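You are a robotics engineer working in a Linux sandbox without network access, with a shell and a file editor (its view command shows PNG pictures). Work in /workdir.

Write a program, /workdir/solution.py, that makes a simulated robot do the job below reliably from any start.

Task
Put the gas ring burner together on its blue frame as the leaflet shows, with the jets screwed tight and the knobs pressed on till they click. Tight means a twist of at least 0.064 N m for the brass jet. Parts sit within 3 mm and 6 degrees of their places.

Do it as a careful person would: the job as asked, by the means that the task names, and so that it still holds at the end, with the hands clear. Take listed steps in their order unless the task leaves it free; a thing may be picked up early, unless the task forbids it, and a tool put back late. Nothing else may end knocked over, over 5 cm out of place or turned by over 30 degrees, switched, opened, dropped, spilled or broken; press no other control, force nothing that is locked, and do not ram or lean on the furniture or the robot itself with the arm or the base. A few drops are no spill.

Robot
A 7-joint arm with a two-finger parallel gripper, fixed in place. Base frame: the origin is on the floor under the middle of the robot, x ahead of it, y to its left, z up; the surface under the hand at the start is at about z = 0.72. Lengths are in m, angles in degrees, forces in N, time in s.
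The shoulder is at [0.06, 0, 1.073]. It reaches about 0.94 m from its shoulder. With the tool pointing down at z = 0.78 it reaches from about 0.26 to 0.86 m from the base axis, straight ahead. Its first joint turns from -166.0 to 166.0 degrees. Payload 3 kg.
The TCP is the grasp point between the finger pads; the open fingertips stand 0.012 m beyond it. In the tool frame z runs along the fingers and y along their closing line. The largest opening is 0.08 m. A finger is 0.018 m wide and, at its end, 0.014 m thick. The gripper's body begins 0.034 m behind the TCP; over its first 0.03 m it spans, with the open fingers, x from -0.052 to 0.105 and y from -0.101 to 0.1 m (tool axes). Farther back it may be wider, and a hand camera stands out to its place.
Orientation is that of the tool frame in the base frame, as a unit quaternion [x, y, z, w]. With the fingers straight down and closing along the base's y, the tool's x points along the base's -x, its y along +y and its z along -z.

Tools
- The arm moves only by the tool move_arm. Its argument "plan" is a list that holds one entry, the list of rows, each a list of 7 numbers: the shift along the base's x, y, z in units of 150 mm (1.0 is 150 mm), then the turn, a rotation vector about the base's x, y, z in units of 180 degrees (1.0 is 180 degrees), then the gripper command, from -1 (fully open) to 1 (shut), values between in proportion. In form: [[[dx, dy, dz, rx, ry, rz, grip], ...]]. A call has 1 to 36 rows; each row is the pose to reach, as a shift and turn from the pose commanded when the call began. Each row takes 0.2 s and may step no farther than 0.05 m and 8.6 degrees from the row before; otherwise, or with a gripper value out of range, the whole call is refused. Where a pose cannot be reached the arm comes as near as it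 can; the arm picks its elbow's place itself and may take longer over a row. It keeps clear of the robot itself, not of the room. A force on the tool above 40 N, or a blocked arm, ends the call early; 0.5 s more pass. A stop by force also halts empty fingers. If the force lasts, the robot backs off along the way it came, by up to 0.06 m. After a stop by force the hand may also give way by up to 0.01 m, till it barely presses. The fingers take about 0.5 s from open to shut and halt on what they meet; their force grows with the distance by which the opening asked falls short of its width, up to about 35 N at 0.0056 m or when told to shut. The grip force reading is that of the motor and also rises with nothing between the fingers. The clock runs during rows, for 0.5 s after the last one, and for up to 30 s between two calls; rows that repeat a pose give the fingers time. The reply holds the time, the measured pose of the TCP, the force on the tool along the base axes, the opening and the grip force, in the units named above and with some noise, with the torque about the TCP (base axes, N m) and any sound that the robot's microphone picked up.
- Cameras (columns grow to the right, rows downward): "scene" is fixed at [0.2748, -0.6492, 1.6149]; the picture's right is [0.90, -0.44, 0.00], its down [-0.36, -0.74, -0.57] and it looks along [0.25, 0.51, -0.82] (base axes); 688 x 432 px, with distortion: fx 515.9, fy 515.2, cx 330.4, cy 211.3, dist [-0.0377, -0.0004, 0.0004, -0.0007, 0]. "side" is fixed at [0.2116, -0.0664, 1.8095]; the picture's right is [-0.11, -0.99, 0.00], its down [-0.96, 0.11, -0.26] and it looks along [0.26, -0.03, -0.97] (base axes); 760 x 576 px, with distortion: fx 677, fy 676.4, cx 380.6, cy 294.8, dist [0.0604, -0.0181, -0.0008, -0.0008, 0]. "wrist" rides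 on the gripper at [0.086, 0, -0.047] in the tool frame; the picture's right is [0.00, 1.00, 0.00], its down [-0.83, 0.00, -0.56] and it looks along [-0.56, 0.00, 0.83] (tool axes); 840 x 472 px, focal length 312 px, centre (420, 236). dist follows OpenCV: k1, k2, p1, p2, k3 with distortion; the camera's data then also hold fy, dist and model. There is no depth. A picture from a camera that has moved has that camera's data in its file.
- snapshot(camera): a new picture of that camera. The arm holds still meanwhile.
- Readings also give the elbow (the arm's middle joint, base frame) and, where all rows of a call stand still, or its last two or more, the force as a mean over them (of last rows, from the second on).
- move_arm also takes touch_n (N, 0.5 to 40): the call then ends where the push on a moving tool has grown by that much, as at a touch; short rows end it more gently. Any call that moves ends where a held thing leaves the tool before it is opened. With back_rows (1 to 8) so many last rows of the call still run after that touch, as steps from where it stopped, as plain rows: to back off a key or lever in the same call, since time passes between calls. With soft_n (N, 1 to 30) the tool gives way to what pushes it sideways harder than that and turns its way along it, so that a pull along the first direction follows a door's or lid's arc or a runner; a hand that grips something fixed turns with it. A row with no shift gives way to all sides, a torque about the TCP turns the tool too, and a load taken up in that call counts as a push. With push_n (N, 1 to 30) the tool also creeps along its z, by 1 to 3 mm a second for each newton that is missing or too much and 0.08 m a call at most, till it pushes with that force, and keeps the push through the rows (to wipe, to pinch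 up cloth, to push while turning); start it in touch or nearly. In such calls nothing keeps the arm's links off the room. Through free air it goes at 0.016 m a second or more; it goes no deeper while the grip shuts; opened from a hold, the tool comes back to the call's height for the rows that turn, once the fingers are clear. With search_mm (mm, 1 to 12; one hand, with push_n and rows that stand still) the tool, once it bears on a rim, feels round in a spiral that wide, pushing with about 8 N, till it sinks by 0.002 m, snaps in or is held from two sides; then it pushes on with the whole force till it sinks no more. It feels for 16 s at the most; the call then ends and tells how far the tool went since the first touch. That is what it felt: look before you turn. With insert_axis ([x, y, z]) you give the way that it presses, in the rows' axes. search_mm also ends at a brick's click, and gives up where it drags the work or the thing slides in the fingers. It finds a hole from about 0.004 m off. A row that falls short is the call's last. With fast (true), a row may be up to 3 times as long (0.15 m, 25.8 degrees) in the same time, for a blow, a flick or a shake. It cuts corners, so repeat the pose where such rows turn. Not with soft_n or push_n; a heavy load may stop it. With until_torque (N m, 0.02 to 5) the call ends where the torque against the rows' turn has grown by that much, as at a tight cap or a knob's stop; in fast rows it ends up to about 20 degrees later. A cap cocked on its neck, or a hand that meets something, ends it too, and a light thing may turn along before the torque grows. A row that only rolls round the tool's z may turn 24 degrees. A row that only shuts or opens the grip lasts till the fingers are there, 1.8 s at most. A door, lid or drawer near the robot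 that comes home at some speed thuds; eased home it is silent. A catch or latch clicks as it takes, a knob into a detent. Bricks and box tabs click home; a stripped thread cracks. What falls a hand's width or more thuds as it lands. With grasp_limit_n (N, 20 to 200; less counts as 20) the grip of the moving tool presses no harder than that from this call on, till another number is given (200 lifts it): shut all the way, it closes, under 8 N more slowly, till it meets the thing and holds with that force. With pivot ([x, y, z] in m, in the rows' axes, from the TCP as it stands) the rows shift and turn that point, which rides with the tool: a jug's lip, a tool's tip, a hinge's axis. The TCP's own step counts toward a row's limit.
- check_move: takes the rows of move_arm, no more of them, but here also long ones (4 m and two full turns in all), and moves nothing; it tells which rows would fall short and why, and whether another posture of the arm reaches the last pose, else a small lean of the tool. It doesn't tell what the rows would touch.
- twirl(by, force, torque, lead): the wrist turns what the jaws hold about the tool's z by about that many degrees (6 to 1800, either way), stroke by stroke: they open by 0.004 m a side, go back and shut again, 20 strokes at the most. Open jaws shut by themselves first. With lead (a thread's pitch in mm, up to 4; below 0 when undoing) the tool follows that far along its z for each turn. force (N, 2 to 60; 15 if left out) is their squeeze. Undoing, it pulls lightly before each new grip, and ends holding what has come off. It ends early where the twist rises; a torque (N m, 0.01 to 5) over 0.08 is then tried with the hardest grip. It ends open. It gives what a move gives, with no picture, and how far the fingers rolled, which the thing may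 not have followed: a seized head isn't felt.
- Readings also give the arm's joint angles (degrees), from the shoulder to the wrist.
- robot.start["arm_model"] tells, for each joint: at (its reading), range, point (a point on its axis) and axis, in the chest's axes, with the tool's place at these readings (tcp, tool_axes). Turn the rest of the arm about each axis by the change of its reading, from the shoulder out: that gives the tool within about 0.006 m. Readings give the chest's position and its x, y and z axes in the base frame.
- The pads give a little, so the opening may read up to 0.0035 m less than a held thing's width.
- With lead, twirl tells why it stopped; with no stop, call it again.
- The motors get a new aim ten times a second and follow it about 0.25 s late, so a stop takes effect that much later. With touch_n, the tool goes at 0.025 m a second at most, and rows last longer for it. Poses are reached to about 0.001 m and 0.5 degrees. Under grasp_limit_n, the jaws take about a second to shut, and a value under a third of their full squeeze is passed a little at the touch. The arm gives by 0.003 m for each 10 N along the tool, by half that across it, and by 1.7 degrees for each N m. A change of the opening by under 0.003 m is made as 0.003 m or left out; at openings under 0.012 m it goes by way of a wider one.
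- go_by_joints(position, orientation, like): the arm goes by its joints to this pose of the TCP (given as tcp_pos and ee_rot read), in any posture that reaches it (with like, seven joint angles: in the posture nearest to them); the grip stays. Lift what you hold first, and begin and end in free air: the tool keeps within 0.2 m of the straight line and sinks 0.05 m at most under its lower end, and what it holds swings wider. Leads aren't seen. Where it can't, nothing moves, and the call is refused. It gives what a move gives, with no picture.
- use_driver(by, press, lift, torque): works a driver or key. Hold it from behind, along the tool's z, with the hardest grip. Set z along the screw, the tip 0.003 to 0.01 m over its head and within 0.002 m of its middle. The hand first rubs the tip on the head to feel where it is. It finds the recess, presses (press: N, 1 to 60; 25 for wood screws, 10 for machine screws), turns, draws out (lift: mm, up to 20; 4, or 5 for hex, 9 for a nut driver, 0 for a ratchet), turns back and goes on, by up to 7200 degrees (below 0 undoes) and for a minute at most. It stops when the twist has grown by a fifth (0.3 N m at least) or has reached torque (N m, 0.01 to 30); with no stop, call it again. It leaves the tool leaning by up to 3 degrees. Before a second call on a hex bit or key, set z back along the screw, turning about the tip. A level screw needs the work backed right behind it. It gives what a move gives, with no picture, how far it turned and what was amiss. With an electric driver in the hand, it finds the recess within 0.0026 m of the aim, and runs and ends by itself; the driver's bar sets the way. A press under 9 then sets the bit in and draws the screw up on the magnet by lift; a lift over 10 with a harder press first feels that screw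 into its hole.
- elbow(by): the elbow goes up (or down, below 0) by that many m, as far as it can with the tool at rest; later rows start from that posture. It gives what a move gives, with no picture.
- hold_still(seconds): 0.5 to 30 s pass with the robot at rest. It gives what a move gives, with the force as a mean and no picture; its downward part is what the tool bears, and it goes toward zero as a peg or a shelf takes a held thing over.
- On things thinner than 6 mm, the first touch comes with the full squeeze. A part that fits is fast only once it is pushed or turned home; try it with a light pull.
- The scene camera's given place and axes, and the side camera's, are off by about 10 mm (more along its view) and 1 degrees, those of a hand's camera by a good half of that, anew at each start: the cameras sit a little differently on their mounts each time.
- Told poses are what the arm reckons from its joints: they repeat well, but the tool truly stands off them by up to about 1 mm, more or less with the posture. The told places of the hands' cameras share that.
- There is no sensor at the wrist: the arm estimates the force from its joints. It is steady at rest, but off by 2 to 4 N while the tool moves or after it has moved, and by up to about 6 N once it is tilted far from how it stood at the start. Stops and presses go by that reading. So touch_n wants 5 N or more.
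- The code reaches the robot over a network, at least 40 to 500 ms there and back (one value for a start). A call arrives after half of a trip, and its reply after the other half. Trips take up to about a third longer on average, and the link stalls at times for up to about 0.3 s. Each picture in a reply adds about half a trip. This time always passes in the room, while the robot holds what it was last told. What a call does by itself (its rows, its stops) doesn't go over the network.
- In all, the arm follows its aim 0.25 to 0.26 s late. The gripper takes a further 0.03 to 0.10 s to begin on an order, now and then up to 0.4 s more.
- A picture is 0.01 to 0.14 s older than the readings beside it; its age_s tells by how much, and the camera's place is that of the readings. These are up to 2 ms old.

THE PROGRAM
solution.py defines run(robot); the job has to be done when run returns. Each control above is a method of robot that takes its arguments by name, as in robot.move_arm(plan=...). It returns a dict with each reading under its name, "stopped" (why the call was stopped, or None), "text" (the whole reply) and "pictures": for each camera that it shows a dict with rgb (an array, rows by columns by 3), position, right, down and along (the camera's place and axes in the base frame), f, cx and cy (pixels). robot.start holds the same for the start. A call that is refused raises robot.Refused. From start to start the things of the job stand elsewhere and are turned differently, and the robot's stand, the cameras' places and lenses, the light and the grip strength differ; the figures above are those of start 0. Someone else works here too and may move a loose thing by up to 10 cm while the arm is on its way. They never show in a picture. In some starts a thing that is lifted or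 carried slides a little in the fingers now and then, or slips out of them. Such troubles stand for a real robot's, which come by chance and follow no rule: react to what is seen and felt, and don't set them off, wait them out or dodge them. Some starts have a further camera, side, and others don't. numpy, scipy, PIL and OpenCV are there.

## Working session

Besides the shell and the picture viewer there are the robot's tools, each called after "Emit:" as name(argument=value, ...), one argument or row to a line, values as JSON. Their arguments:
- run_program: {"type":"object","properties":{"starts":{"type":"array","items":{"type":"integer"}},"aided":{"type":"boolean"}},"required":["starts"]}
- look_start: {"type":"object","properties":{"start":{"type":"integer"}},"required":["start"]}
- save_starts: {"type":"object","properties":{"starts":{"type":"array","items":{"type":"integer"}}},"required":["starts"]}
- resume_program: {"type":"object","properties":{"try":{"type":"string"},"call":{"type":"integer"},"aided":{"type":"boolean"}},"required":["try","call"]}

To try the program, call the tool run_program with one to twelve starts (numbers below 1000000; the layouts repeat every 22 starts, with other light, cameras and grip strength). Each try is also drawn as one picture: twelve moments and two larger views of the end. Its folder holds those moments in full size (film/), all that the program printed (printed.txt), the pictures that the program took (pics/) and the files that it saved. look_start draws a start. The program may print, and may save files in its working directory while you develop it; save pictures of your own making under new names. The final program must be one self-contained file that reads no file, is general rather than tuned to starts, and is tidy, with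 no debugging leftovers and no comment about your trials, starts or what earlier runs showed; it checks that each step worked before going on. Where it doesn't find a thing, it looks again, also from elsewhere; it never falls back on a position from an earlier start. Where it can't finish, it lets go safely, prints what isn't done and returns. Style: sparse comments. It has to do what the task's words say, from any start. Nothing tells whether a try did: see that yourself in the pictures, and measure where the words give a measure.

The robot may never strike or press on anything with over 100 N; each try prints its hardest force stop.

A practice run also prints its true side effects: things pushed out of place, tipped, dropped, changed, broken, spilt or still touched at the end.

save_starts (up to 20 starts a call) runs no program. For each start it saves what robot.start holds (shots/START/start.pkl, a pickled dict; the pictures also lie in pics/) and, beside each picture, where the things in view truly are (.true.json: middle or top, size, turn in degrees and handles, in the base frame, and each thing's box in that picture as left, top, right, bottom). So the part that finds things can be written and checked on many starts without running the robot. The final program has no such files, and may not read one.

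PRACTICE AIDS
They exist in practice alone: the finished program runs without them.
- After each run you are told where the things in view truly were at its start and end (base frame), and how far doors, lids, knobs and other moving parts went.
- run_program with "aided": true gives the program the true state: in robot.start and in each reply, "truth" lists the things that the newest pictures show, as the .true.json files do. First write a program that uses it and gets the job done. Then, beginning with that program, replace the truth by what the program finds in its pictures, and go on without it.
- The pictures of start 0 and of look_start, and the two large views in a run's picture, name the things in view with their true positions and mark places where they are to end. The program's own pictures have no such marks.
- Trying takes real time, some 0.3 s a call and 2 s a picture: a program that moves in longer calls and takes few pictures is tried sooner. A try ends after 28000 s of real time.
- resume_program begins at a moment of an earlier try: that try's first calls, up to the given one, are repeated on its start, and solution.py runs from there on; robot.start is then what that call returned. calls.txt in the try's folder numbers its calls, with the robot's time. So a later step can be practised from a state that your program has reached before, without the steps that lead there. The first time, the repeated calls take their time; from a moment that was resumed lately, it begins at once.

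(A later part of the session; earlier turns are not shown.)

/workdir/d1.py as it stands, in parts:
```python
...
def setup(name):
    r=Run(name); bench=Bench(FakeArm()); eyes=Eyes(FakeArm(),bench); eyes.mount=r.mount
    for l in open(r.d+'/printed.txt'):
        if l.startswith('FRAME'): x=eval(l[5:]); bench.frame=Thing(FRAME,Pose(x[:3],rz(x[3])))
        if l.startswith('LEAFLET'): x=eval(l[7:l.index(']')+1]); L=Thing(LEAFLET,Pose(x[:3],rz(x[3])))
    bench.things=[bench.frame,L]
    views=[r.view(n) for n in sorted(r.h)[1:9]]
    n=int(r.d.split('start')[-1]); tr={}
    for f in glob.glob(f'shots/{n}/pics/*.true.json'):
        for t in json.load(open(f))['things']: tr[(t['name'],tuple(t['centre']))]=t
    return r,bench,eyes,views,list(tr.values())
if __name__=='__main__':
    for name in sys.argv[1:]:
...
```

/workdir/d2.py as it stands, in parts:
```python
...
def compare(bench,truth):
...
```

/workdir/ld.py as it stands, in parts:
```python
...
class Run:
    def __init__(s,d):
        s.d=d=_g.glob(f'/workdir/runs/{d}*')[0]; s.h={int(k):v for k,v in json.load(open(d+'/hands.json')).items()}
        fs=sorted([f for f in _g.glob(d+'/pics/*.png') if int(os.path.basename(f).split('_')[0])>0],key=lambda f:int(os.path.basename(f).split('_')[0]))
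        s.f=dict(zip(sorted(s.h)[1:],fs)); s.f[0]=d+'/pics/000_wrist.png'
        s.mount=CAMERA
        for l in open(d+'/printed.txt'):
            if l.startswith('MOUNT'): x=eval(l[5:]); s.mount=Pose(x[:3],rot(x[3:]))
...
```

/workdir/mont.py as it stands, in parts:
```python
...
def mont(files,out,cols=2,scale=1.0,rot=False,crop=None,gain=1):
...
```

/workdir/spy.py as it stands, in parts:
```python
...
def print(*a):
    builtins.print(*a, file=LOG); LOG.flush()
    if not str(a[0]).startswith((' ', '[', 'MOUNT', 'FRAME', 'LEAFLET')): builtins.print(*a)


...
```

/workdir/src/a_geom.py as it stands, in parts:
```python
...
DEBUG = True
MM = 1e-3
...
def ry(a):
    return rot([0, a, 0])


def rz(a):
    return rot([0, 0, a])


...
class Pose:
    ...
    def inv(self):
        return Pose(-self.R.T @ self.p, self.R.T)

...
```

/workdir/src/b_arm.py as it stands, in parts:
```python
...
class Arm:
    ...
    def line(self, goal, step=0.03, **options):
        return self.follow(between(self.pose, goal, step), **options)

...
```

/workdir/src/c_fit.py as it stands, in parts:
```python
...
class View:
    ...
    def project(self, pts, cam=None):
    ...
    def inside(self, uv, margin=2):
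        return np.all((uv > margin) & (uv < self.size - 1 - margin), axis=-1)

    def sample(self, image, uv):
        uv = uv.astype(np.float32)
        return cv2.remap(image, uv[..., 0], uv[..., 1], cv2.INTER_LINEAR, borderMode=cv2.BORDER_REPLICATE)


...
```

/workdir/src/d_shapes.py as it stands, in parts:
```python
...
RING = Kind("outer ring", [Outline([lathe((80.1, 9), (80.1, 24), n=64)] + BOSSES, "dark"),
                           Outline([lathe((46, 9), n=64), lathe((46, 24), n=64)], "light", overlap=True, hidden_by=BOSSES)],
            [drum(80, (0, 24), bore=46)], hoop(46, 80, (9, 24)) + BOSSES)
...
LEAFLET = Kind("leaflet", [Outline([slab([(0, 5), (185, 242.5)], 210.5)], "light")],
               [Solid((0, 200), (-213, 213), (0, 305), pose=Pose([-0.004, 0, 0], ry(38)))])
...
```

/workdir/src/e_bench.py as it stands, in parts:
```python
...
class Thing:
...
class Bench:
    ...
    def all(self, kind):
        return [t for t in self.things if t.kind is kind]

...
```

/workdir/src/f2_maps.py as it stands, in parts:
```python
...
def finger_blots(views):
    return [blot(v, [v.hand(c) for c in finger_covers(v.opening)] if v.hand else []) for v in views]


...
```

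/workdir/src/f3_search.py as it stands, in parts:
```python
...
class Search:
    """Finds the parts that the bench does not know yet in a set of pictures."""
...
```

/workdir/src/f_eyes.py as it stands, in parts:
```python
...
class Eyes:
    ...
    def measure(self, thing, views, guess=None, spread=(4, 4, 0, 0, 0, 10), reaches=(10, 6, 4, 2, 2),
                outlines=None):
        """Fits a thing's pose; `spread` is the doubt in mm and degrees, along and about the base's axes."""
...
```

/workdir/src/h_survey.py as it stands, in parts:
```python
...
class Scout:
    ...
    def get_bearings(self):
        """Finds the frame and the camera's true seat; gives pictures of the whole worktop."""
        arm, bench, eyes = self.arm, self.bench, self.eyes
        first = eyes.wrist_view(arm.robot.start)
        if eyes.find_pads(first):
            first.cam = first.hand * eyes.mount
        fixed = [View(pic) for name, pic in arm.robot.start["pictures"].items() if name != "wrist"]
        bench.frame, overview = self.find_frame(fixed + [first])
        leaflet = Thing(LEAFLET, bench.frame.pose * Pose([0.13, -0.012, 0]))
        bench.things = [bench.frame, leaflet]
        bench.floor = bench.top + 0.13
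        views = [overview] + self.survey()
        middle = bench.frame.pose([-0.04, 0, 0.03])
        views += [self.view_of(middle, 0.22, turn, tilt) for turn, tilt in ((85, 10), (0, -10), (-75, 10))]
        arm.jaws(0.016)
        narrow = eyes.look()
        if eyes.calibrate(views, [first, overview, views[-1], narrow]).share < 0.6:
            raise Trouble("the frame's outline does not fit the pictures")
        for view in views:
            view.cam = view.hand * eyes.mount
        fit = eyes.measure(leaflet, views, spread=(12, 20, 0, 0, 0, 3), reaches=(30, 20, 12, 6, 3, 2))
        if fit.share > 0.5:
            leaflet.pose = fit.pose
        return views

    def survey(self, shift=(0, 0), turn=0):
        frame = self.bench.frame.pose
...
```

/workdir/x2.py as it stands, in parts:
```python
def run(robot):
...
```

Emit:
run_program(
  starts=[11,12,13,14,15,16,17,18,19,20,21],
)

```text
start 11: the program ran to its end; ended at 35 s after 18 calls; force stops 0; side effects: none; picture: runs/008_start11/film.png
truly, at the start (base frame, m): air sleeve middle [0.374, -0.497, 0.738], turned 177.0 degrees; air sleeve middle [0.627, -0.433, 0.738], turned -42.0 degrees; air sleeve middle [0.539, -0.486, 0.738], turned 122.0 degrees; outer burner ring middle [0.572, 0.026, 0.732], turned -88.0 degrees; inner burner head middle [0.722, -0.009, 0.732], turned 85.0 degrees; large brass crown middle [0.633, 0.265, 0.728], turned -163.0 degrees; small brass crown middle [0.73, 0.071, 0.728], turned 74.0 degrees; pan support middle [0.712, -0.366, 0.768], turned -3.0 degrees; pan support middle [0.71, -0.41, 0.768], turned -3.0 degrees; pan support middle [0.707, -0.454, 0.768], turned -3.0 degrees; pan support middle [0.705, -0.498, 0.768], turned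 -3.0 degrees; brass jet middle [0.527, -0.321, 0.727], turned -169.0 degrees; brass jet middle [0.561, -0.388, 0.727], turned 5.0 degrees; brass jet middle [0.416, -0.273, 0.727], turned -121.0 degrees; red valve knob middle [0.391, -0.055, 0.731], turned -176.0 degrees; red valve knob middle [0.5, 0.161, 0.731], turned -166.0 degrees
truly, at the end (base frame, m): air sleeve middle [0.374, -0.497, 0.738], turned 177.0 degrees; air sleeve middle [0.627, -0.433, 0.738], turned -42.0 degrees; air sleeve middle [0.539, -0.486, 0.738], turned 122.0 degrees; outer burner ring middle [0.572, 0.026, 0.732], turned -88.0 degrees; inner burner head middle [0.722, -0.009, 0.732], turned 85.0 degrees; large brass crown middle [0.633, 0.265, 0.728], turned -163.0 degrees; small brass crown middle [0.73, 0.071, 0.728], turned 74.0 degrees; pan support middle [0.712, -0.366, 0.768], turned -3.0 degrees; pan support middle [0.71, -0.41, 0.768], turned -3.0 degrees; pan support middle [0.707, -0.454, 0.768], turned -3.0 degrees; pan support middle [0.705, -0.498, 0.768], turned -3.0 degrees; brass jet middle [0.527, -0.321, 0.727], turned -169.0 degrees; brass jet middle [0.561, -0.388, 0.727], turned 5.0 degrees; brass jet middle [0.416, -0.273, 0.727], turned -121.0 degrees; red valve knob middle [0.391, -0.055, 0.731], turned -176.0 degrees; red valve knob middle [0.5, 0.161, 0.731], turned -166.0 degrees
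all found True 18

start 12: the program ran to its end; ended at 32 s after 18 calls; force stops 0; side effects: none; picture: runs/008_start12/film.png
truly, at the start (base frame, m): air sleeve middle [0.426, -0.429, 0.738], turned 152.0 degrees; air sleeve middle [0.535, -0.439, 0.738], turned 44.0 degrees; air sleeve middle [0.425, -0.181, 0.738], turned 157.0 degrees; outer burner ring middle [0.576, 0.126, 0.732], turned -77.0 degrees; inner burner head middle [0.723, 0.054, 0.732], turned 101.0 degrees; large brass crown middle [0.576, 0.347, 0.728], turned 156.0 degrees; small brass crown middle [0.855, 0.218, 0.728], turned -22.0 degrees; pan support middle [0.636, -0.302, 0.768], turned 8.0 degrees; pan support middle [0.642, -0.346, 0.768], turned 8.0 degrees; pan support middle [0.648, -0.39, 0.768], turned 8.0 degrees; pan support middle [0.653, -0.433, 0.768], turned 8.0 degrees; brass jet middle [0.461, -0.069, 0.727], turned -154.0 degrees; brass jet middle [0.419, -0.228, 0.727], turned -169.0 degrees; brass jet middle [0.409, -0.321, 0.727], turned 68.0 degrees; red valve knob middle [0.335, 0.005, 0.731], turned -104.0 degrees; red valve knob middle [0.791, 0.128, 0.731], turned 73.0 degrees
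truly, at the end (base frame, m): air sleeve middle [0.426, -0.429, 0.738], turned 152.0 degrees; air sleeve middle [0.535, -0.439, 0.738], turned 44.0 degrees; air sleeve middle [0.425, -0.181, 0.738], turned 157.0 degrees; outer burner ring middle [0.576, 0.126, 0.732], turned -77.0 degrees; inner burner head middle [0.723, 0.054, 0.732], turned 101.0 degrees; large brass crown middle [0.576, 0.347, 0.728], turned 156.0 degrees; small brass crown middle [0.855, 0.218, 0.728], turned -22.0 degrees; pan support middle [0.636, -0.302, 0.768], turned 8.0 degrees; pan support middle [0.642, -0.346, 0.768], turned 8.0 degrees; pan support middle [0.648, -0.39, 0.768], turned 8.0 degrees; pan support middle [0.653, -0.433, 0.768], turned 8.0 degrees; brass jet middle [0.461, -0.069, 0.727], turned -154.0 degrees; brass jet middle [0.419, -0.228, 0.727], turned -169.0 degrees; brass jet middle [0.409, -0.321, 0.727], turned 68.0 degrees; red valve knob middle [0.335, 0.005, 0.731], turned -104.0 degrees; red valve knob middle [0.791, 0.128, 0.731], turned 73.0 degrees
all found True 18

start 13: the program ran to its end; ended at 61 s after 28 calls; force stops 0; side effects: none; picture: runs/008_start13/film.png
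truly, at the start (base frame, m): air sleeve middle [0.817, -0.223, 0.738], turned 104.0 degrees; air sleeve middle [0.688, -0.071, 0.738], turned -104.0 degrees; air sleeve middle [0.4, -0.017, 0.738], turned -43.0 degrees; outer burner ring middle [0.59, 0.278, 0.732], turned -90.0 degrees; inner burner head middle [0.728, 0.237, 0.732], turned 87.0 degrees; large brass crown middle [0.674, 0.489, 0.728], turned -23.0 degrees; small brass crown middle [0.798, 0.336, 0.729], turned 110.0 degrees; pan support middle [0.635, -0.136, 0.768], turned -4.0 degrees; pan support middle [0.632, -0.18, 0.768], turned -4.0 degrees; pan support middle [0.629, -0.224, 0.768], turned -4.0 degrees; pan support middle [0.626, -0.268, 0.768], turned -4.0 degrees; brass jet middle [0.44, -0.109, 0.727], turned -23.0 degrees; brass jet middle [0.436, -0.27, 0.727], turned -109.0 degrees; brass jet middle [0.434, 0.147, 0.727], turned 178.0 degrees; red valve knob middle [0.464, 0.406, 0.731], turned -100.0 degrees; red valve knob middle [0.401, 0.366, 0.731], turned 66.0 degrees
truly, at the end (base frame, m): air sleeve middle [0.817, -0.223, 0.738], turned 104.0 degrees; air sleeve middle [0.688, -0.071, 0.738], turned -104.0 degrees; air sleeve middle [0.4, -0.017, 0.738], turned -43.0 degrees; outer burner ring middle [0.59, 0.278, 0.732], turned -90.0 degrees; inner burner head middle [0.728, 0.237, 0.732], turned 87.0 degrees; large brass crown middle [0.674, 0.489, 0.728], turned -23.0 degrees; small brass crown middle [0.798, 0.336, 0.729], turned 110.0 degrees; pan support middle [0.635, -0.136, 0.768], turned -4.0 degrees; pan support middle [0.632, -0.18, 0.768], turned -4.0 degrees; pan support middle [0.629, -0.224, 0.768], turned -4.0 degrees; pan support middle [0.626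, -0.268, 0.768], turned -4.0 degrees; brass jet middle [0.44, -0.109, 0.727], turned -23.0 degrees; brass jet middle [0.436, -0.27, 0.727], turned -109.0 degrees; brass jet middle [0.434, 0.147, 0.727], turned 178.0 degrees; red valve knob middle [0.464, 0.406, 0.731], turned -100.0 degrees; red valve knob middle [0.401, 0.366, 0.731], turned 66.0 degrees
all found True 28

start 14: the program ran to its end; ended at 35 s after 18 calls; force stops 0; side effects: none; picture: runs/008_start14/film.png
truly, at the start (base frame, m): air sleeve middle [0.577, -0.429, 0.738], turned -87.0 degrees; air sleeve middle [0.434, -0.226, 0.738], turned -112.0 degrees; air sleeve middle [0.75, -0.498, 0.738], turned 47.0 degrees; outer burner ring middle [0.581, 0.037, 0.732], turned -85.0 degrees; inner burner head middle [0.717, 0.021, 0.732], turned -1.0 degrees; large brass crown middle [0.636, 0.266, 0.728], turned 88.0 degrees; small brass crown middle [0.827, 0.155, 0.728], turned -152.0 degrees; pan support middle [0.657, -0.349, 0.768], turned 0.0 degrees; pan support middle [0.657, -0.393, 0.768], turned 0.0 degrees; pan support middle [0.657, -0.437, 0.768], turned 0.0 degrees; pan support middle [0.657, -0.481, 0.768], turned 0.0 degrees; brass jet middle [0.743, -0.372, 0.727], turned -25.0 degrees; brass jet middle [0.798, -0.443, 0.727], turned 80.0 degrees; brass jet middle [0.548, -0.544, 0.727], turned 153.0 degrees; red valve knob middle [0.451, 0.285, 0.731], turned 107.0 degrees; red valve knob middle [0.411, -0.142, 0.731], turned 128.0 degrees
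truly, at the end (base frame, m): air sleeve middle [0.577, -0.429, 0.738], turned -87.0 degrees; air sleeve middle [0.434, -0.226, 0.738], turned -112.0 degrees; air sleeve middle [0.75, -0.498, 0.738], turned 47.0 degrees; outer burner ring middle [0.581, 0.037, 0.732], turned -85.0 degrees; inner burner head middle [0.717, 0.021, 0.732], turned -1.0 degrees; large brass crown middle [0.636, 0.266, 0.728], turned 88.0 degrees; small brass crown middle [0.827, 0.155, 0.728], turned -152.0 degrees; pan support middle [0.657, -0.349, 0.768], turned 0.0 degrees; pan support middle [0.657, -0.393, 0.768], turned 0.0 degrees; pan support middle [0.657, -0.437, 0.768], turned 0.0 degrees; pan support middle [0.657, -0.481, 0.768], turned 0.0 degrees; brass jet middle [0.743, -0.372, 0.727], turned -25.0 degrees; brass jet middle [0.798, -0.443, 0.727], turned 80.0 degrees; brass jet middle [0.548, -0.544, 0.727], turned 153.0 degrees; red valve knob middle [0.451, 0.285, 0.731], turned 107.0 degrees; red valve knob middle [0.411, -0.142, 0.731], turned 128.0 degrees
all found True 18

start 15: the program ran to its end; ended at 30 s after 18 calls; force stops 0; side effects: none; picture: runs/008_start15/film.png
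truly, at the start (base frame, m): air sleeve middle [0.801, -0.293, 0.738], turned 143.0 degrees; air sleeve middle [0.541, -0.231, 0.738], turned 144.0 degrees; air sleeve middle [0.784, -0.222, 0.738], turned 54.0 degrees; outer burner ring middle [0.409, 0.289, 0.732], turned 167.0 degrees; inner burner head middle [0.689, 0.227, 0.732], turned 68.0 degrees; large brass crown middle [0.721, 0.509, 0.728], turned 1.0 degrees; small brass crown middle [0.584, 0.308, 0.728], turned 172.0 degrees; pan support middle [0.652, -0.088, 0.768], turned -13.0 degrees; pan support middle [0.643, -0.131, 0.768], turned -13.0 degrees; pan support middle [0.633, -0.173, 0.768], turned -13.0 degrees; pan support middle [0.623, -0.216, 0.768], turned -13.0 degrees; brass jet middle [0.44, 0.05, 0.727], turned -128.0 degrees; brass jet middle [0.451, -0.037, 0.727], turned -143.0 degrees; brass jet middle [0.422, -0.153, 0.727], turned -42.0 degrees; red valve knob middle [0.634, 0.381, 0.731], turned -177.0 degrees; red valve knob middle [0.38, 0.504, 0.731], turned -95.0 degrees
truly, at the end (base frame, m): air sleeve middle [0.801, -0.293, 0.738], turned 143.0 degrees; air sleeve middle [0.541, -0.231, 0.738], turned 144.0 degrees; air sleeve middle [0.784, -0.222, 0.738], turned 54.0 degrees; outer burner ring middle [0.409, 0.289, 0.732], turned 167.0 degrees; inner burner head middle [0.689, 0.227, 0.732], turned 68.0 degrees; large brass crown middle [0.721, 0.509, 0.728], turned 1.0 degrees; small brass crown middle [0.584, 0.308, 0.728], turned 172.0 degrees; pan support middle [0.652, -0.088, 0.768], turned -13.0 degrees; pan support middle [0.643, -0.131, 0.768], turned -13.0 degrees; pan support middle [0.633, -0.173, 0.768], turned -13.0 degrees; pan support middle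 [0.623, -0.216, 0.768], turned -13.0 degrees; brass jet middle [0.44, 0.05, 0.727], turned -128.0 degrees; brass jet middle [0.451, -0.037, 0.727], turned -143.0 degrees; brass jet middle [0.422, -0.153, 0.727], turned -42.0 degrees; red valve knob middle [0.634, 0.381, 0.731], turned -177.0 degrees; red valve knob middle [0.38, 0.504, 0.731], turned -95.0 degrees
all found True 18

start 16: the program ran to its end; ended at 33 s after 18 calls; force stops 0; side effects: none; picture: runs/008_start16/film.png
truly, at the start (base frame, m): air sleeve middle [0.54, -0.472, 0.738], turned 126.0 degrees; air sleeve middle [0.553, -0.318, 0.738], turned -82.0 degrees; air sleeve middle [0.74, -0.41, 0.738], turned 152.0 degrees; outer burner ring middle [0.582, 0.088, 0.732], turned -91.0 degrees; inner burner head middle [0.408, 0.091, 0.732], turned -29.0 degrees; large brass crown middle [0.731, 0.31, 0.728], turned -106.0 degrees; small brass crown middle [0.822, 0.136, 0.728], turned -133.0 degrees; pan support middle [0.642, -0.289, 0.768], turned 0.0 degrees; pan support middle [0.642, -0.333, 0.768], turned 0.0 degrees; pan support middle [0.642, -0.377, 0.768], turned 0.0 degrees; pan support middle [0.642, -0.421, 0.768], turned 0.0 degrees; brass jet middle [0.423, -0.326, 0.727], turned -29.0 degrees; brass jet middle [0.48, -0.404, 0.727], turned -134.0 degrees; brass jet middle [0.755, -0.482, 0.727], turned 168.0 degrees; red valve knob middle [0.727, 0.138, 0.731], turned -113.0 degrees; red valve knob middle [0.519, 0.379, 0.731], turned -39.0 degrees
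truly, at the end (base frame, m): air sleeve middle [0.54, -0.472, 0.738], turned 126.0 degrees; air sleeve middle [0.553, -0.318, 0.738], turned -82.0 degrees; air sleeve middle [0.74, -0.41, 0.738], turned 152.0 degrees; outer burner ring middle [0.582, 0.088, 0.732], turned -91.0 degrees; inner burner head middle [0.408, 0.091, 0.732], turned -29.0 degrees; large brass crown middle [0.731, 0.31, 0.728], turned -106.0 degrees; small brass crown middle [0.822, 0.136, 0.728], turned -133.0 degrees; pan support middle [0.642, -0.289, 0.768], turned 0.0 degrees; pan support middle [0.642, -0.333, 0.768], turned 0.0 degrees; pan support middle [0.642, -0.377, 0.768], turned 0.0 degrees; pan support middle [0.642, -0.421, 0.768], turned 0.0 degrees; brass jet middle [0.423, -0.326, 0.727], turned -29.0 degrees; brass jet middle [0.48, -0.404, 0.727], turned -134.0 degrees; brass jet middle [0.755, -0.482, 0.727], turned 168.0 degrees; red valve knob middle [0.727, 0.138, 0.731], turned -113.0 degrees; red valve knob middle [0.519, 0.379, 0.731], turned -39.0 degrees
all found True 18

start 17: the program ran to its end; ended at 32 s after 18 calls; force stops 0; side effects: none; picture: runs/008_start17/film.png
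truly, at the start (base frame, m): air sleeve middle [0.45, 0.109, 0.738], turned -98.0 degrees; air sleeve middle [0.614, 0.044, 0.738], turned 84.0 degrees; air sleeve middle [0.732, 0.109, 0.738], turned -6.0 degrees; outer burner ring middle [0.406, 0.51, 0.732], turned -48.0 degrees; inner burner head middle [0.3, 0.264, 0.732], turned -107.0 degrees; large brass crown middle [0.366, 0.779, 0.728], turned -19.0 degrees; small brass crown middle [0.493, 0.684, 0.728], turned -39.0 degrees; pan support middle [0.707, 0.322, 0.768], turned 37.0 degrees; pan support middle [0.733, 0.287, 0.768], turned 37.0 degrees; pan support middle [0.76, 0.252, 0.768], turned 37.0 degrees; pan support middle [0.786, 0.217, 0.768], turned 37.0 degrees; brass jet middle [0.34, 0.345, 0.727], turned -180.0 degrees; brass jet middle [0.436, 0.274, 0.727], turned -81.0 degrees; brass jet middle [0.514, 0.174, 0.727], turned 63.0 degrees; red valve knob middle [0.165, 0.516, 0.731], turned 164.0 degrees; red valve knob middle [0.253, 0.615, 0.731], turned -127.0 degrees
truly, at the end (base frame, m): air sleeve middle [0.45, 0.109, 0.738], turned -98.0 degrees; air sleeve middle [0.614, 0.044, 0.738], turned 84.0 degrees; air sleeve middle [0.732, 0.109, 0.738], turned -6.0 degrees; outer burner ring middle [0.406, 0.51, 0.732], turned -48.0 degrees; inner burner head middle [0.3, 0.264, 0.732], turned -107.0 degrees; large brass crown middle [0.366, 0.779, 0.728], turned -19.0 degrees; small brass crown middle [0.493, 0.684, 0.728], turned -39.0 degrees; pan support middle [0.707, 0.322, 0.768], turned 37.0 degrees; pan support middle [0.733, 0.287, 0.768], turned 37.0 degrees; pan support middle [0.76, 0.252, 0.768], turned 37.0 degrees; pan support middle [0.786, 0.217, 0.768], turned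 37.0 degrees; brass jet middle [0.34, 0.345, 0.727], turned -180.0 degrees; brass jet middle [0.436, 0.274, 0.727], turned -81.0 degrees; brass jet middle [0.514, 0.174, 0.727], turned 63.0 degrees; red valve knob middle [0.165, 0.516, 0.731], turned 164.0 degrees; red valve knob middle [0.253, 0.615, 0.731], turned -127.0 degrees
all found True 18

start 18: the program ran to its end; ended at 40 s after 18 calls; force stops 0; side effects: none; picture: runs/008_start18/film.png
truly, at the start (base frame, m): air sleeve middle [0.39, -0.103, 0.738], turned 33.0 degrees; air sleeve middle [0.421, -0.318, 0.738], turned -90.0 degrees; air sleeve middle [0.581, -0.355, 0.738], turned 122.0 degrees; outer burner ring middle [0.578, 0.083, 0.732], turned -90.0 degrees; inner burner head middle [0.729, 0.05, 0.732], turned 87.0 degrees; large brass crown middle [0.475, 0.308, 0.728], turned 66.0 degrees; small brass crown middle [0.903, 0.111, 0.728], turned 131.0 degrees; pan support middle [0.667, -0.3, 0.768], turned 0.0 degrees; pan support middle [0.667, -0.344, 0.768], turned 0.0 degrees; pan support middle [0.668, -0.388, 0.768], turned 0.0 degrees; pan support middle [0.668, -0.432, 0.768], turned 0.0 degrees; brass jet middle [0.752, -0.312, 0.727], turned 159.0 degrees; brass jet middle [0.389, -0.173, 0.727], turned -27.0 degrees; brass jet middle [0.535, -0.346, 0.727], turned -151.0 degrees; red valve knob middle [0.827, 0.095, 0.731], turned -2.0 degrees; red valve knob middle [0.378, 0.107, 0.731], turned -161.0 degrees
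truly, at the end (base frame, m): air sleeve middle [0.39, -0.103, 0.738], turned 33.0 degrees; air sleeve middle [0.421, -0.318, 0.738], turned -90.0 degrees; air sleeve middle [0.581, -0.355, 0.738], turned 122.0 degrees; outer burner ring middle [0.578, 0.083, 0.732], turned -90.0 degrees; inner burner head middle [0.729, 0.05, 0.732], turned 87.0 degrees; large brass crown middle [0.475, 0.308, 0.728], turned 66.0 degrees; small brass crown middle [0.903, 0.111, 0.728], turned 131.0 degrees; pan support middle [0.667, -0.3, 0.768], turned 0.0 degrees; pan support middle [0.667, -0.344, 0.768], turned 0.0 degrees; pan support middle [0.668, -0.388, 0.768], turned 0.0 degrees; pan support middle [0.668, -0.432, 0.768], turned 0.0 degrees; brass jet middle [0.752, -0.312, 0.727], turned 159.0 degrees; brass jet middle [0.389, -0.173, 0.727], turned -27.0 degrees; brass jet middle [0.535, -0.346, 0.727], turned -151.0 degrees; red valve knob middle [0.827, 0.095, 0.731], turned -2.0 degrees; red valve knob middle [0.378, 0.107, 0.731], turned -161.0 degrees
all found True 18

start 19: the program ran to its end; ended at 41 s after 19 calls; force stops 0; side effects: none; picture: runs/008_start19/film.png
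truly, at the start (base frame, m): air sleeve middle [0.507, -0.421, 0.738], turned 166.0 degrees; air sleeve middle [0.452, -0.215, 0.738], turned 75.0 degrees; air sleeve middle [0.553, -0.437, 0.738], turned -175.0 degrees; outer burner ring middle [0.571, -0.064, 0.732], turned -89.0 degrees; inner burner head middle [0.725, -0.117, 0.732], turned 77.0 degrees; large brass crown middle [0.75, 0.156, 0.728], turned 88.0 degrees; small brass crown middle [0.725, -0.023, 0.729], turned 125.0 degrees; pan support middle [0.651, -0.436, 0.768], turned -2.0 degrees; pan support middle [0.65, -0.48, 0.768], turned -2.0 degrees; pan support middle [0.648, -0.524, 0.768], turned -2.0 degrees; pan support middle [0.646, -0.567, 0.768], turned -2.0 degrees; brass jet middle [0.374, -0.47, 0.727], turned 139.0 degrees; brass jet middle [0.763, -0.467, 0.727], turned 89.0 degrees; brass jet middle [0.402, -0.536, 0.727], turned -162.0 degrees; red valve knob middle [0.42, 0.115, 0.731], turned 26.0 degrees; red valve knob middle [0.579, 0.086, 0.731], turned 27.0 degrees
truly, at the end (base frame, m): air sleeve middle [0.507, -0.421, 0.738], turned 166.0 degrees; air sleeve middle [0.452, -0.215, 0.738], turned 75.0 degrees; air sleeve middle [0.553, -0.437, 0.738], turned -175.0 degrees; outer burner ring middle [0.571, -0.064, 0.732], turned -89.0 degrees; inner burner head middle [0.725, -0.117, 0.732], turned 77.0 degrees; large brass crown middle [0.75, 0.156, 0.728], turned 88.0 degrees; small brass crown middle [0.725, -0.023, 0.729], turned 125.0 degrees; pan support middle [0.651, -0.436, 0.768], turned -2.0 degrees; pan support middle [0.65, -0.48, 0.768], turned -2.0 degrees; pan support middle [0.648, -0.524, 0.768], turned -2.0 degrees; pan support middle [0.646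, -0.567, 0.768], turned -2.0 degrees; brass jet middle [0.374, -0.47, 0.727], turned 139.0 degrees; brass jet middle [0.763, -0.467, 0.727], turned 89.0 degrees; brass jet middle [0.402, -0.536, 0.727], turned -162.0 degrees; red valve knob middle [0.42, 0.115, 0.731], turned 26.0 degrees; red valve knob middle [0.579, 0.086, 0.731], turned 27.0 degrees
all found True 19

start 20: the program ran to its end; ended at 37 s after 18 calls; force stops 0; side effects: none; picture: runs/008_start20/film.png
truly, at the start (base frame, m): air sleeve middle [0.362, -0.306, 0.738], turned 4.0 degrees; air sleeve middle [0.493, -0.31, 0.738], turned -145.0 degrees; air sleeve middle [0.339, -0.171, 0.738], turned -122.0 degrees; outer burner ring middle [0.573, 0.091, 0.732], turned -89.0 degrees; inner burner head middle [0.716, 0.064, 0.732], turned 167.0 degrees; large brass crown middle [0.748, 0.302, 0.728], turned -95.0 degrees; small brass crown middle [0.53, 0.269, 0.728], turned 165.0 degrees; pan support middle [0.638, -0.29, 0.768], turned -13.0 degrees; pan support middle [0.628, -0.332, 0.768], turned -13.0 degrees; pan support middle [0.618, -0.375, 0.768], turned -13.0 degrees; pan support middle [0.608, -0.418, 0.768], turned -13.0 degrees; brass jet middle [0.46, -0.049, 0.727], turned 180.0 degrees; brass jet middle [0.483, -0.434, 0.727], turned -157.0 degrees; brass jet middle [0.464, -0.175, 0.727], turned -167.0 degrees; red valve knob middle [0.437, 0.103, 0.731], turned -69.0 degrees; red valve knob middle [0.337, 0.257, 0.731], turned -168.0 degrees
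truly, at the end (base frame, m): air sleeve middle [0.362, -0.306, 0.738], turned 4.0 degrees; air sleeve middle [0.493, -0.31, 0.738], turned -145.0 degrees; air sleeve middle [0.339, -0.171, 0.738], turned -122.0 degrees; outer burner ring middle [0.573, 0.091, 0.732], turned -89.0 degrees; inner burner head middle [0.716, 0.064, 0.732], turned 167.0 degrees; large brass crown middle [0.748, 0.302, 0.728], turned -95.0 degrees; small brass crown middle [0.53, 0.269, 0.728], turned 165.0 degrees; pan support middle [0.638, -0.29, 0.768], turned -13.0 degrees; pan support middle [0.628, -0.332, 0.768], turned -13.0 degrees; pan support middle [0.618, -0.375, 0.768], turned -13.0 degrees; pan support middle [0.608, -0.418, 0.768], turned -13.0 degrees; brass jet middle [0.46, -0.049, 0.727], turned 180.0 degrees; brass jet middle [0.483, -0.434, 0.727], turned -157.0 degrees; brass jet middle [0.464, -0.175, 0.727], turned -167.0 degrees; red valve knob middle [0.437, 0.103, 0.731], turned -69.0 degrees; red valve knob middle [0.337, 0.257, 0.731], turned -168.0 degrees
all found True 18

start 21: the program ran to its end; ended at 34 s after 18 calls; force stops 0; side effects: none; picture: runs/008_start21/film.png
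truly, at the start (base frame, m): air sleeve middle [0.507, 0.134, 0.738], turned -137.0 degrees; air sleeve middle [0.744, 0.175, 0.738], turned -23.0 degrees; air sleeve middle [0.652, 0.094, 0.738], turned -87.0 degrees; outer burner ring middle [0.399, 0.531, 0.732], turned -49.0 degrees; inner burner head middle [0.524, 0.611, 0.732], turned 6.0 degrees; large brass crown middle [0.322, 0.819, 0.728], turned -92.0 degrees; small brass crown middle [0.451, 0.708, 0.728], turned -8.0 degrees; pan support middle [0.755, 0.287, 0.768], turned 48.0 degrees; pan support middle [0.787, 0.257, 0.768], turned 48.0 degrees; pan support middle [0.819, 0.228, 0.768], turned 48.0 degrees; pan support middle [0.852, 0.198, 0.768], turned 48.0 degrees; brass jet middle [0.564, 0.205, 0.727], turned -136.0 degrees; brass jet middle [0.699, 0.227, 0.727], turned -39.0 degrees; brass jet middle [0.629, 0.142, 0.727], turned -109.0 degrees; red valve knob middle [0.31, 0.377, 0.731], turned 166.0 degrees; red valve knob middle [0.284, 0.607, 0.731], turned 32.0 degrees
truly, at the end (base frame, m): air sleeve middle [0.507, 0.134, 0.738], turned -137.0 degrees; air sleeve middle [0.744, 0.175, 0.738], turned -23.0 degrees; air sleeve middle [0.652, 0.094, 0.738], turned -87.0 degrees; outer burner ring middle [0.399, 0.531, 0.732], turned -49.0 degrees; inner burner head middle [0.524, 0.611, 0.732], turned 6.0 degrees; large brass crown middle [0.322, 0.819, 0.728], turned -92.0 degrees; small brass crown middle [0.451, 0.708, 0.728], turned -8.0 degrees; pan support middle [0.755, 0.287, 0.768], turned 48.0 degrees; pan support middle [0.787, 0.257, 0.768], turned 48.0 degrees; pan support middle [0.819, 0.228, 0.768], turned 48.0 degrees; pan support middle [0.852, 0.198, 0.768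], turned 48.0 degrees; brass jet middle [0.564, 0.205, 0.727], turned -136.0 degrees; brass jet middle [0.699, 0.227, 0.727], turned -39.0 degrees; brass jet middle [0.629, 0.142, 0.727], turned -109.0 degrees; red valve knob middle [0.31, 0.377, 0.731], turned 166.0 degrees; red valve knob middle [0.284, 0.607, 0.731], turned 32.0 degrees
all found True 18
```

View /workdir/v/m.png

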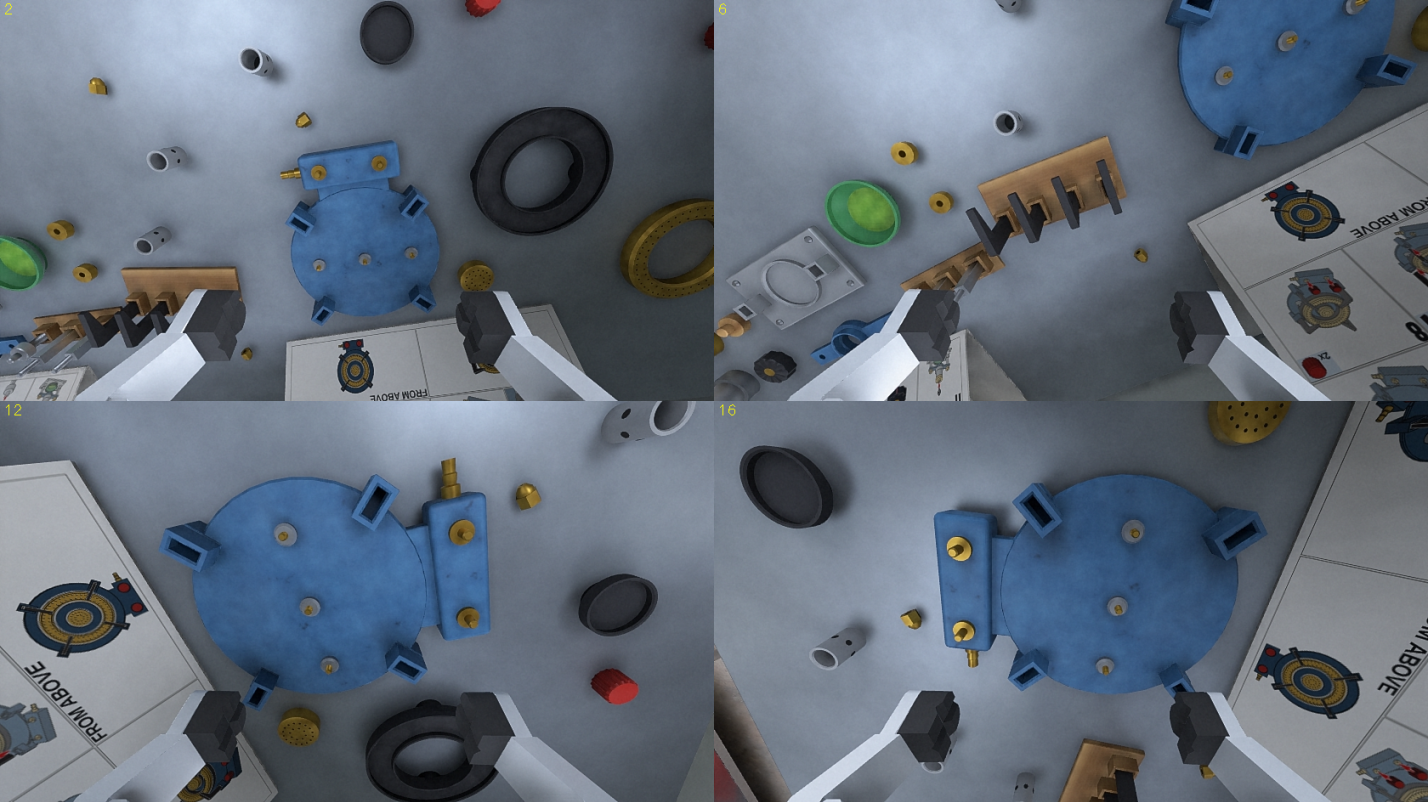

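```bash
cd /workdir && cat > l1.py <<'E'
from d1 import *
def name(n): return ('007' if n<11 else '008')+'_start%d'%n
class R2(Run): pass
def setup2(n):
    d=glob.glob('runs/'+name(n))[0]
    if os.path.exists(d+'/log.txt') and 'MOUNT' not in open(d+'/printed.txt').read(): open(d+'/printed.txt','a').write('\n'+''.join(l for l in open(d+'/log.txt') if l.startswith(('MOUNT','FRAME','LEAFLET'))))
    return setup(name(n))
if __name__=='__main__':
  ims=[]
  for n in range(22):
    r,b,eyes,views,truth=setup2(n)
    L=b.frame.pose.inv()*b.things[1].pose
    P=b.frame.pose*Pose([L.p[0],0,0],ry(-52))
    u,w=np.meshgrid(np.arange(330,-40,-2.),np.arange(340,-340,-2.),indexing='ij'); pts=P(np.stack([u,w,0*u],-1)*MM)
    tot=0;cnt=0
    for v,m in zip(views,finger_blots(views)):
        uv=v.project(pts); seen=v.inside(uv)&((pts-v.cam.p)@v.cam.R[:,2]>.02)&(v.sample(m,uv)==0); tot=tot+v.sample(v.rgb,uv)*seen[...,None]; cnt=cnt+seen
    im=np.ascontiguousarray((np.clip(tot/np.maximum(cnt,1)[...,None],0,1)[...,::-1]*255).astype(np.uint8))
    for s in (-1,1): x=int((340-(L.p[1]/MM+s*210.5))/2); cv2.line(im,(x,160),(x,185),(0,0,255),1)
    cv2.putText(im,'%d x%.0f y%.0f a%.1f'%(n,L.p[0]/MM,L.p[1]/MM,L.yaw),(2,14),0,.5,(0,255,255),1); ims.append(im)
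  mont(ims,'v/m.png',4,1.1)
E
sed -i "s#s.d=d=_g.glob(f'/workdir/runs/{d}\*')\[0\]#s.d=d=sorted(_g.glob(f'/workdir/runs/{d}*'),key=len)[0]#" ld.py; python l1.py
```

```text
(no output)
```

View /workdir/v/m.png

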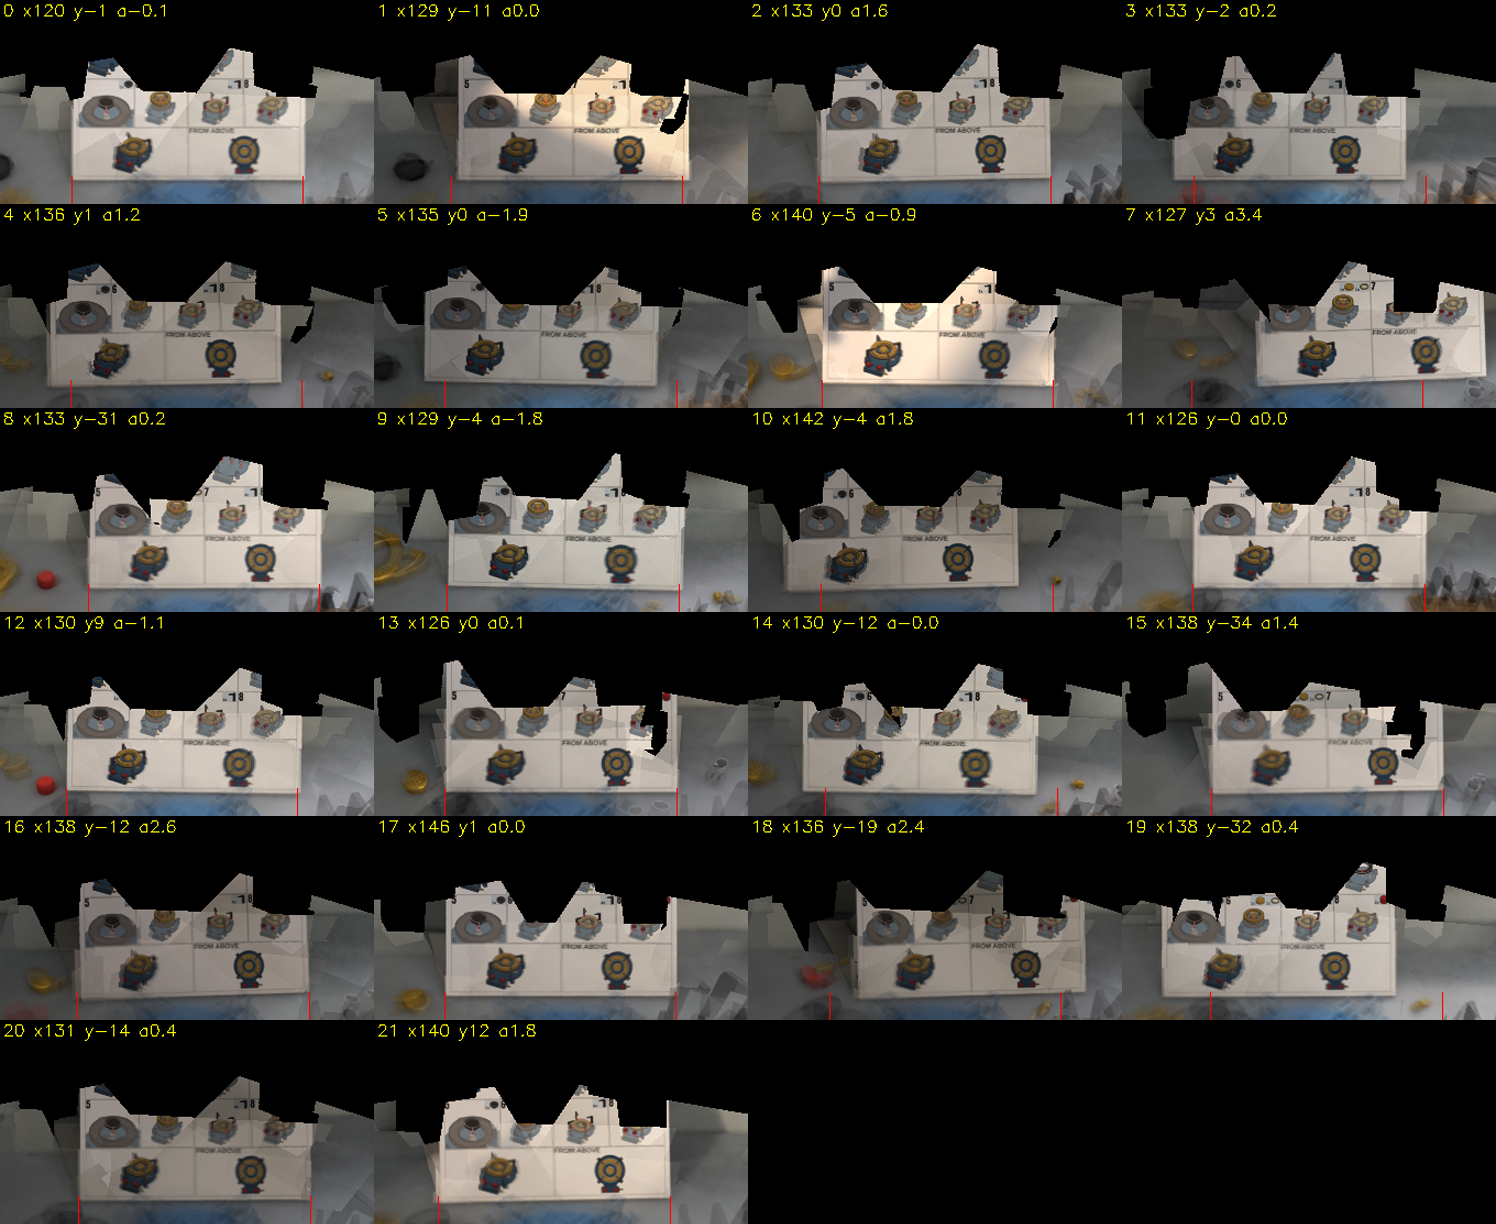

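```bash
cd /workdir && python - <<'E'
s=open('src/h_survey.py').read()
a=s.index("        leaflet = Thing(LEAFLET"); b=s.index("        bench.floor =")
s=s[:a]+"        bench.things = [bench.frame] + [Thing(LEAFLET, bench.frame.pose * Pose([0.12, y, 0])) for y in (-0.14, 0.14)]\n"+s[b:]
a=s.index("        fit = eyes.measure(leaflet"); b=s.index("        return views\n\n    def survey")
s=s[:a]+"        eyes.find_leaflet(views)\n"+s[b:]
open('src/h_survey.py','w').write(s)
s=open('src/f_eyes.py').read()
s+='''
    def find_leaflet(self, views):
        """The leaflet stands somewhere behind the frame; till it is found, all that room is kept clear of."""
        bench = self.bench
        leaflet = bench.all(LEAFLET)[0]
        fits = [self.measure(leaflet, views, bench.frame.pose * Pose([0.132, y, 0]), (12, 12, 0, 0, 0, 3), (16, 8, 4, 2))
                for y in np.arange(-0.16, 0.161, 0.016)]
        best = max(fits, key=lambda f: f.share)
        if DEBUG: print('  leaflet', np.round(sorted(f.share for f in fits)[::-4], 2))
        if best.share > 0.6:
            leaflet.pose = best.pose
            bench.things = [t for t in bench.things if t.kind is not LEAFLET or t is leaflet]
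'''
open('src/f_eyes.py','w').write(s)
E
cat > l2.py <<'E'
from l1 import *
import ld, d2
ld.DEBUG=False
out={}
for n in map(int,sys.argv[1:]):
    r,b,eyes,views,truth=setup2(n)
    eyes.find_leaflet(views); L=b.frame.pose.inv()*b.things[1].pose
    f=eyes.measure(b.things[1],views,None,(3,3,0,0,0,1),(3,2))
    ok=Search(eyes,views).run()
    for t in truth:
        if t['name']=='outer burner ring' and b.all(RING): b.all(RING)[0].pose.R=rz(t['yaw']+90)
    print(n,'leaflet',np.round(L.p[:2]/MM),'%.1f share %.2f'%(L.yaw,f.share),ok,[w for w in d2.compare(b,truth).split('MISSING')[1:] for w in [w[:14]]],flush=True)
    pickle.dump([(t.kind.name,t.pose.p,t.pose.R) for t in b.things],open(f'v/world{n}.pkl','wb'))
E
(OMP_NUM_THREADS=1 python l2.py $(seq 0 10) > v/a.txt 2>&1 &) ; OMP_NUM_THREADS=1 python l2.py $(seq 11 21) > v/b.txt 2>&1; sleep 5; cat v/a.txt v/b.txt; grep found runs/008_start13/log.txt | head -30 | cut -c1-80 | grep -v True
```

```text
0 leaflet [120.  -1.] -0.1 share 0.91 True []
1 leaflet [129. -22.] 0.1 share 0.94 True []
2 leaflet [133.  -0.] 1.6 share 0.96 True []
3 leaflet [133.  36.] 0.2 share 0.96 True []
4 leaflet [135.  40.] 1.4 share 0.96 True []
5 leaflet [136.  40.] -1.7 share 0.96 True []
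6 leaflet [140.  -5.] -0.9 share 0.95 True []
7 leaflet [ 134. -116.] 3.3 share 0.88 True []
8 leaflet [133. -31.] 0.2 share 0.95 True []
9 leaflet [129.  -4.] -1.8 share 0.97 True []
10 leaflet [140.  59.] 1.8 share 0.98 True []
11 leaflet [126.  -0.] 0.1 share 0.93 True []
12 leaflet [130.   9.] -1.2 share 0.96 True []
13 leaflet [126.   0.] 0.0 share 0.94 False [' inner burner ']
14 leaflet [128.  31.] -1.0 share 0.84 True []
15 leaflet [138. -34.] 1.5 share 0.92 True []
16 leaflet [138. -12.] 2.6 share 0.96 True []
17 leaflet [146.   1.] 0.0 share 0.96 True []
18 leaflet [138. -66.] 2.5 share 0.96 True []
19 leaflet [137.  55.] 0.5 share 0.98 True []
20 leaflet [131. -14.] 0.3 share 0.94 True []
21 leaflet [139.  12.] 1.8 share 0.95 True []
  found inner head [0.727 0.237 0.72 ] 0 share 0.56 n 210 err 0.41 False
  found jet [ 0.616 -0.333  0.727] 63 share 0.45 n 34 err 0.56 False
```

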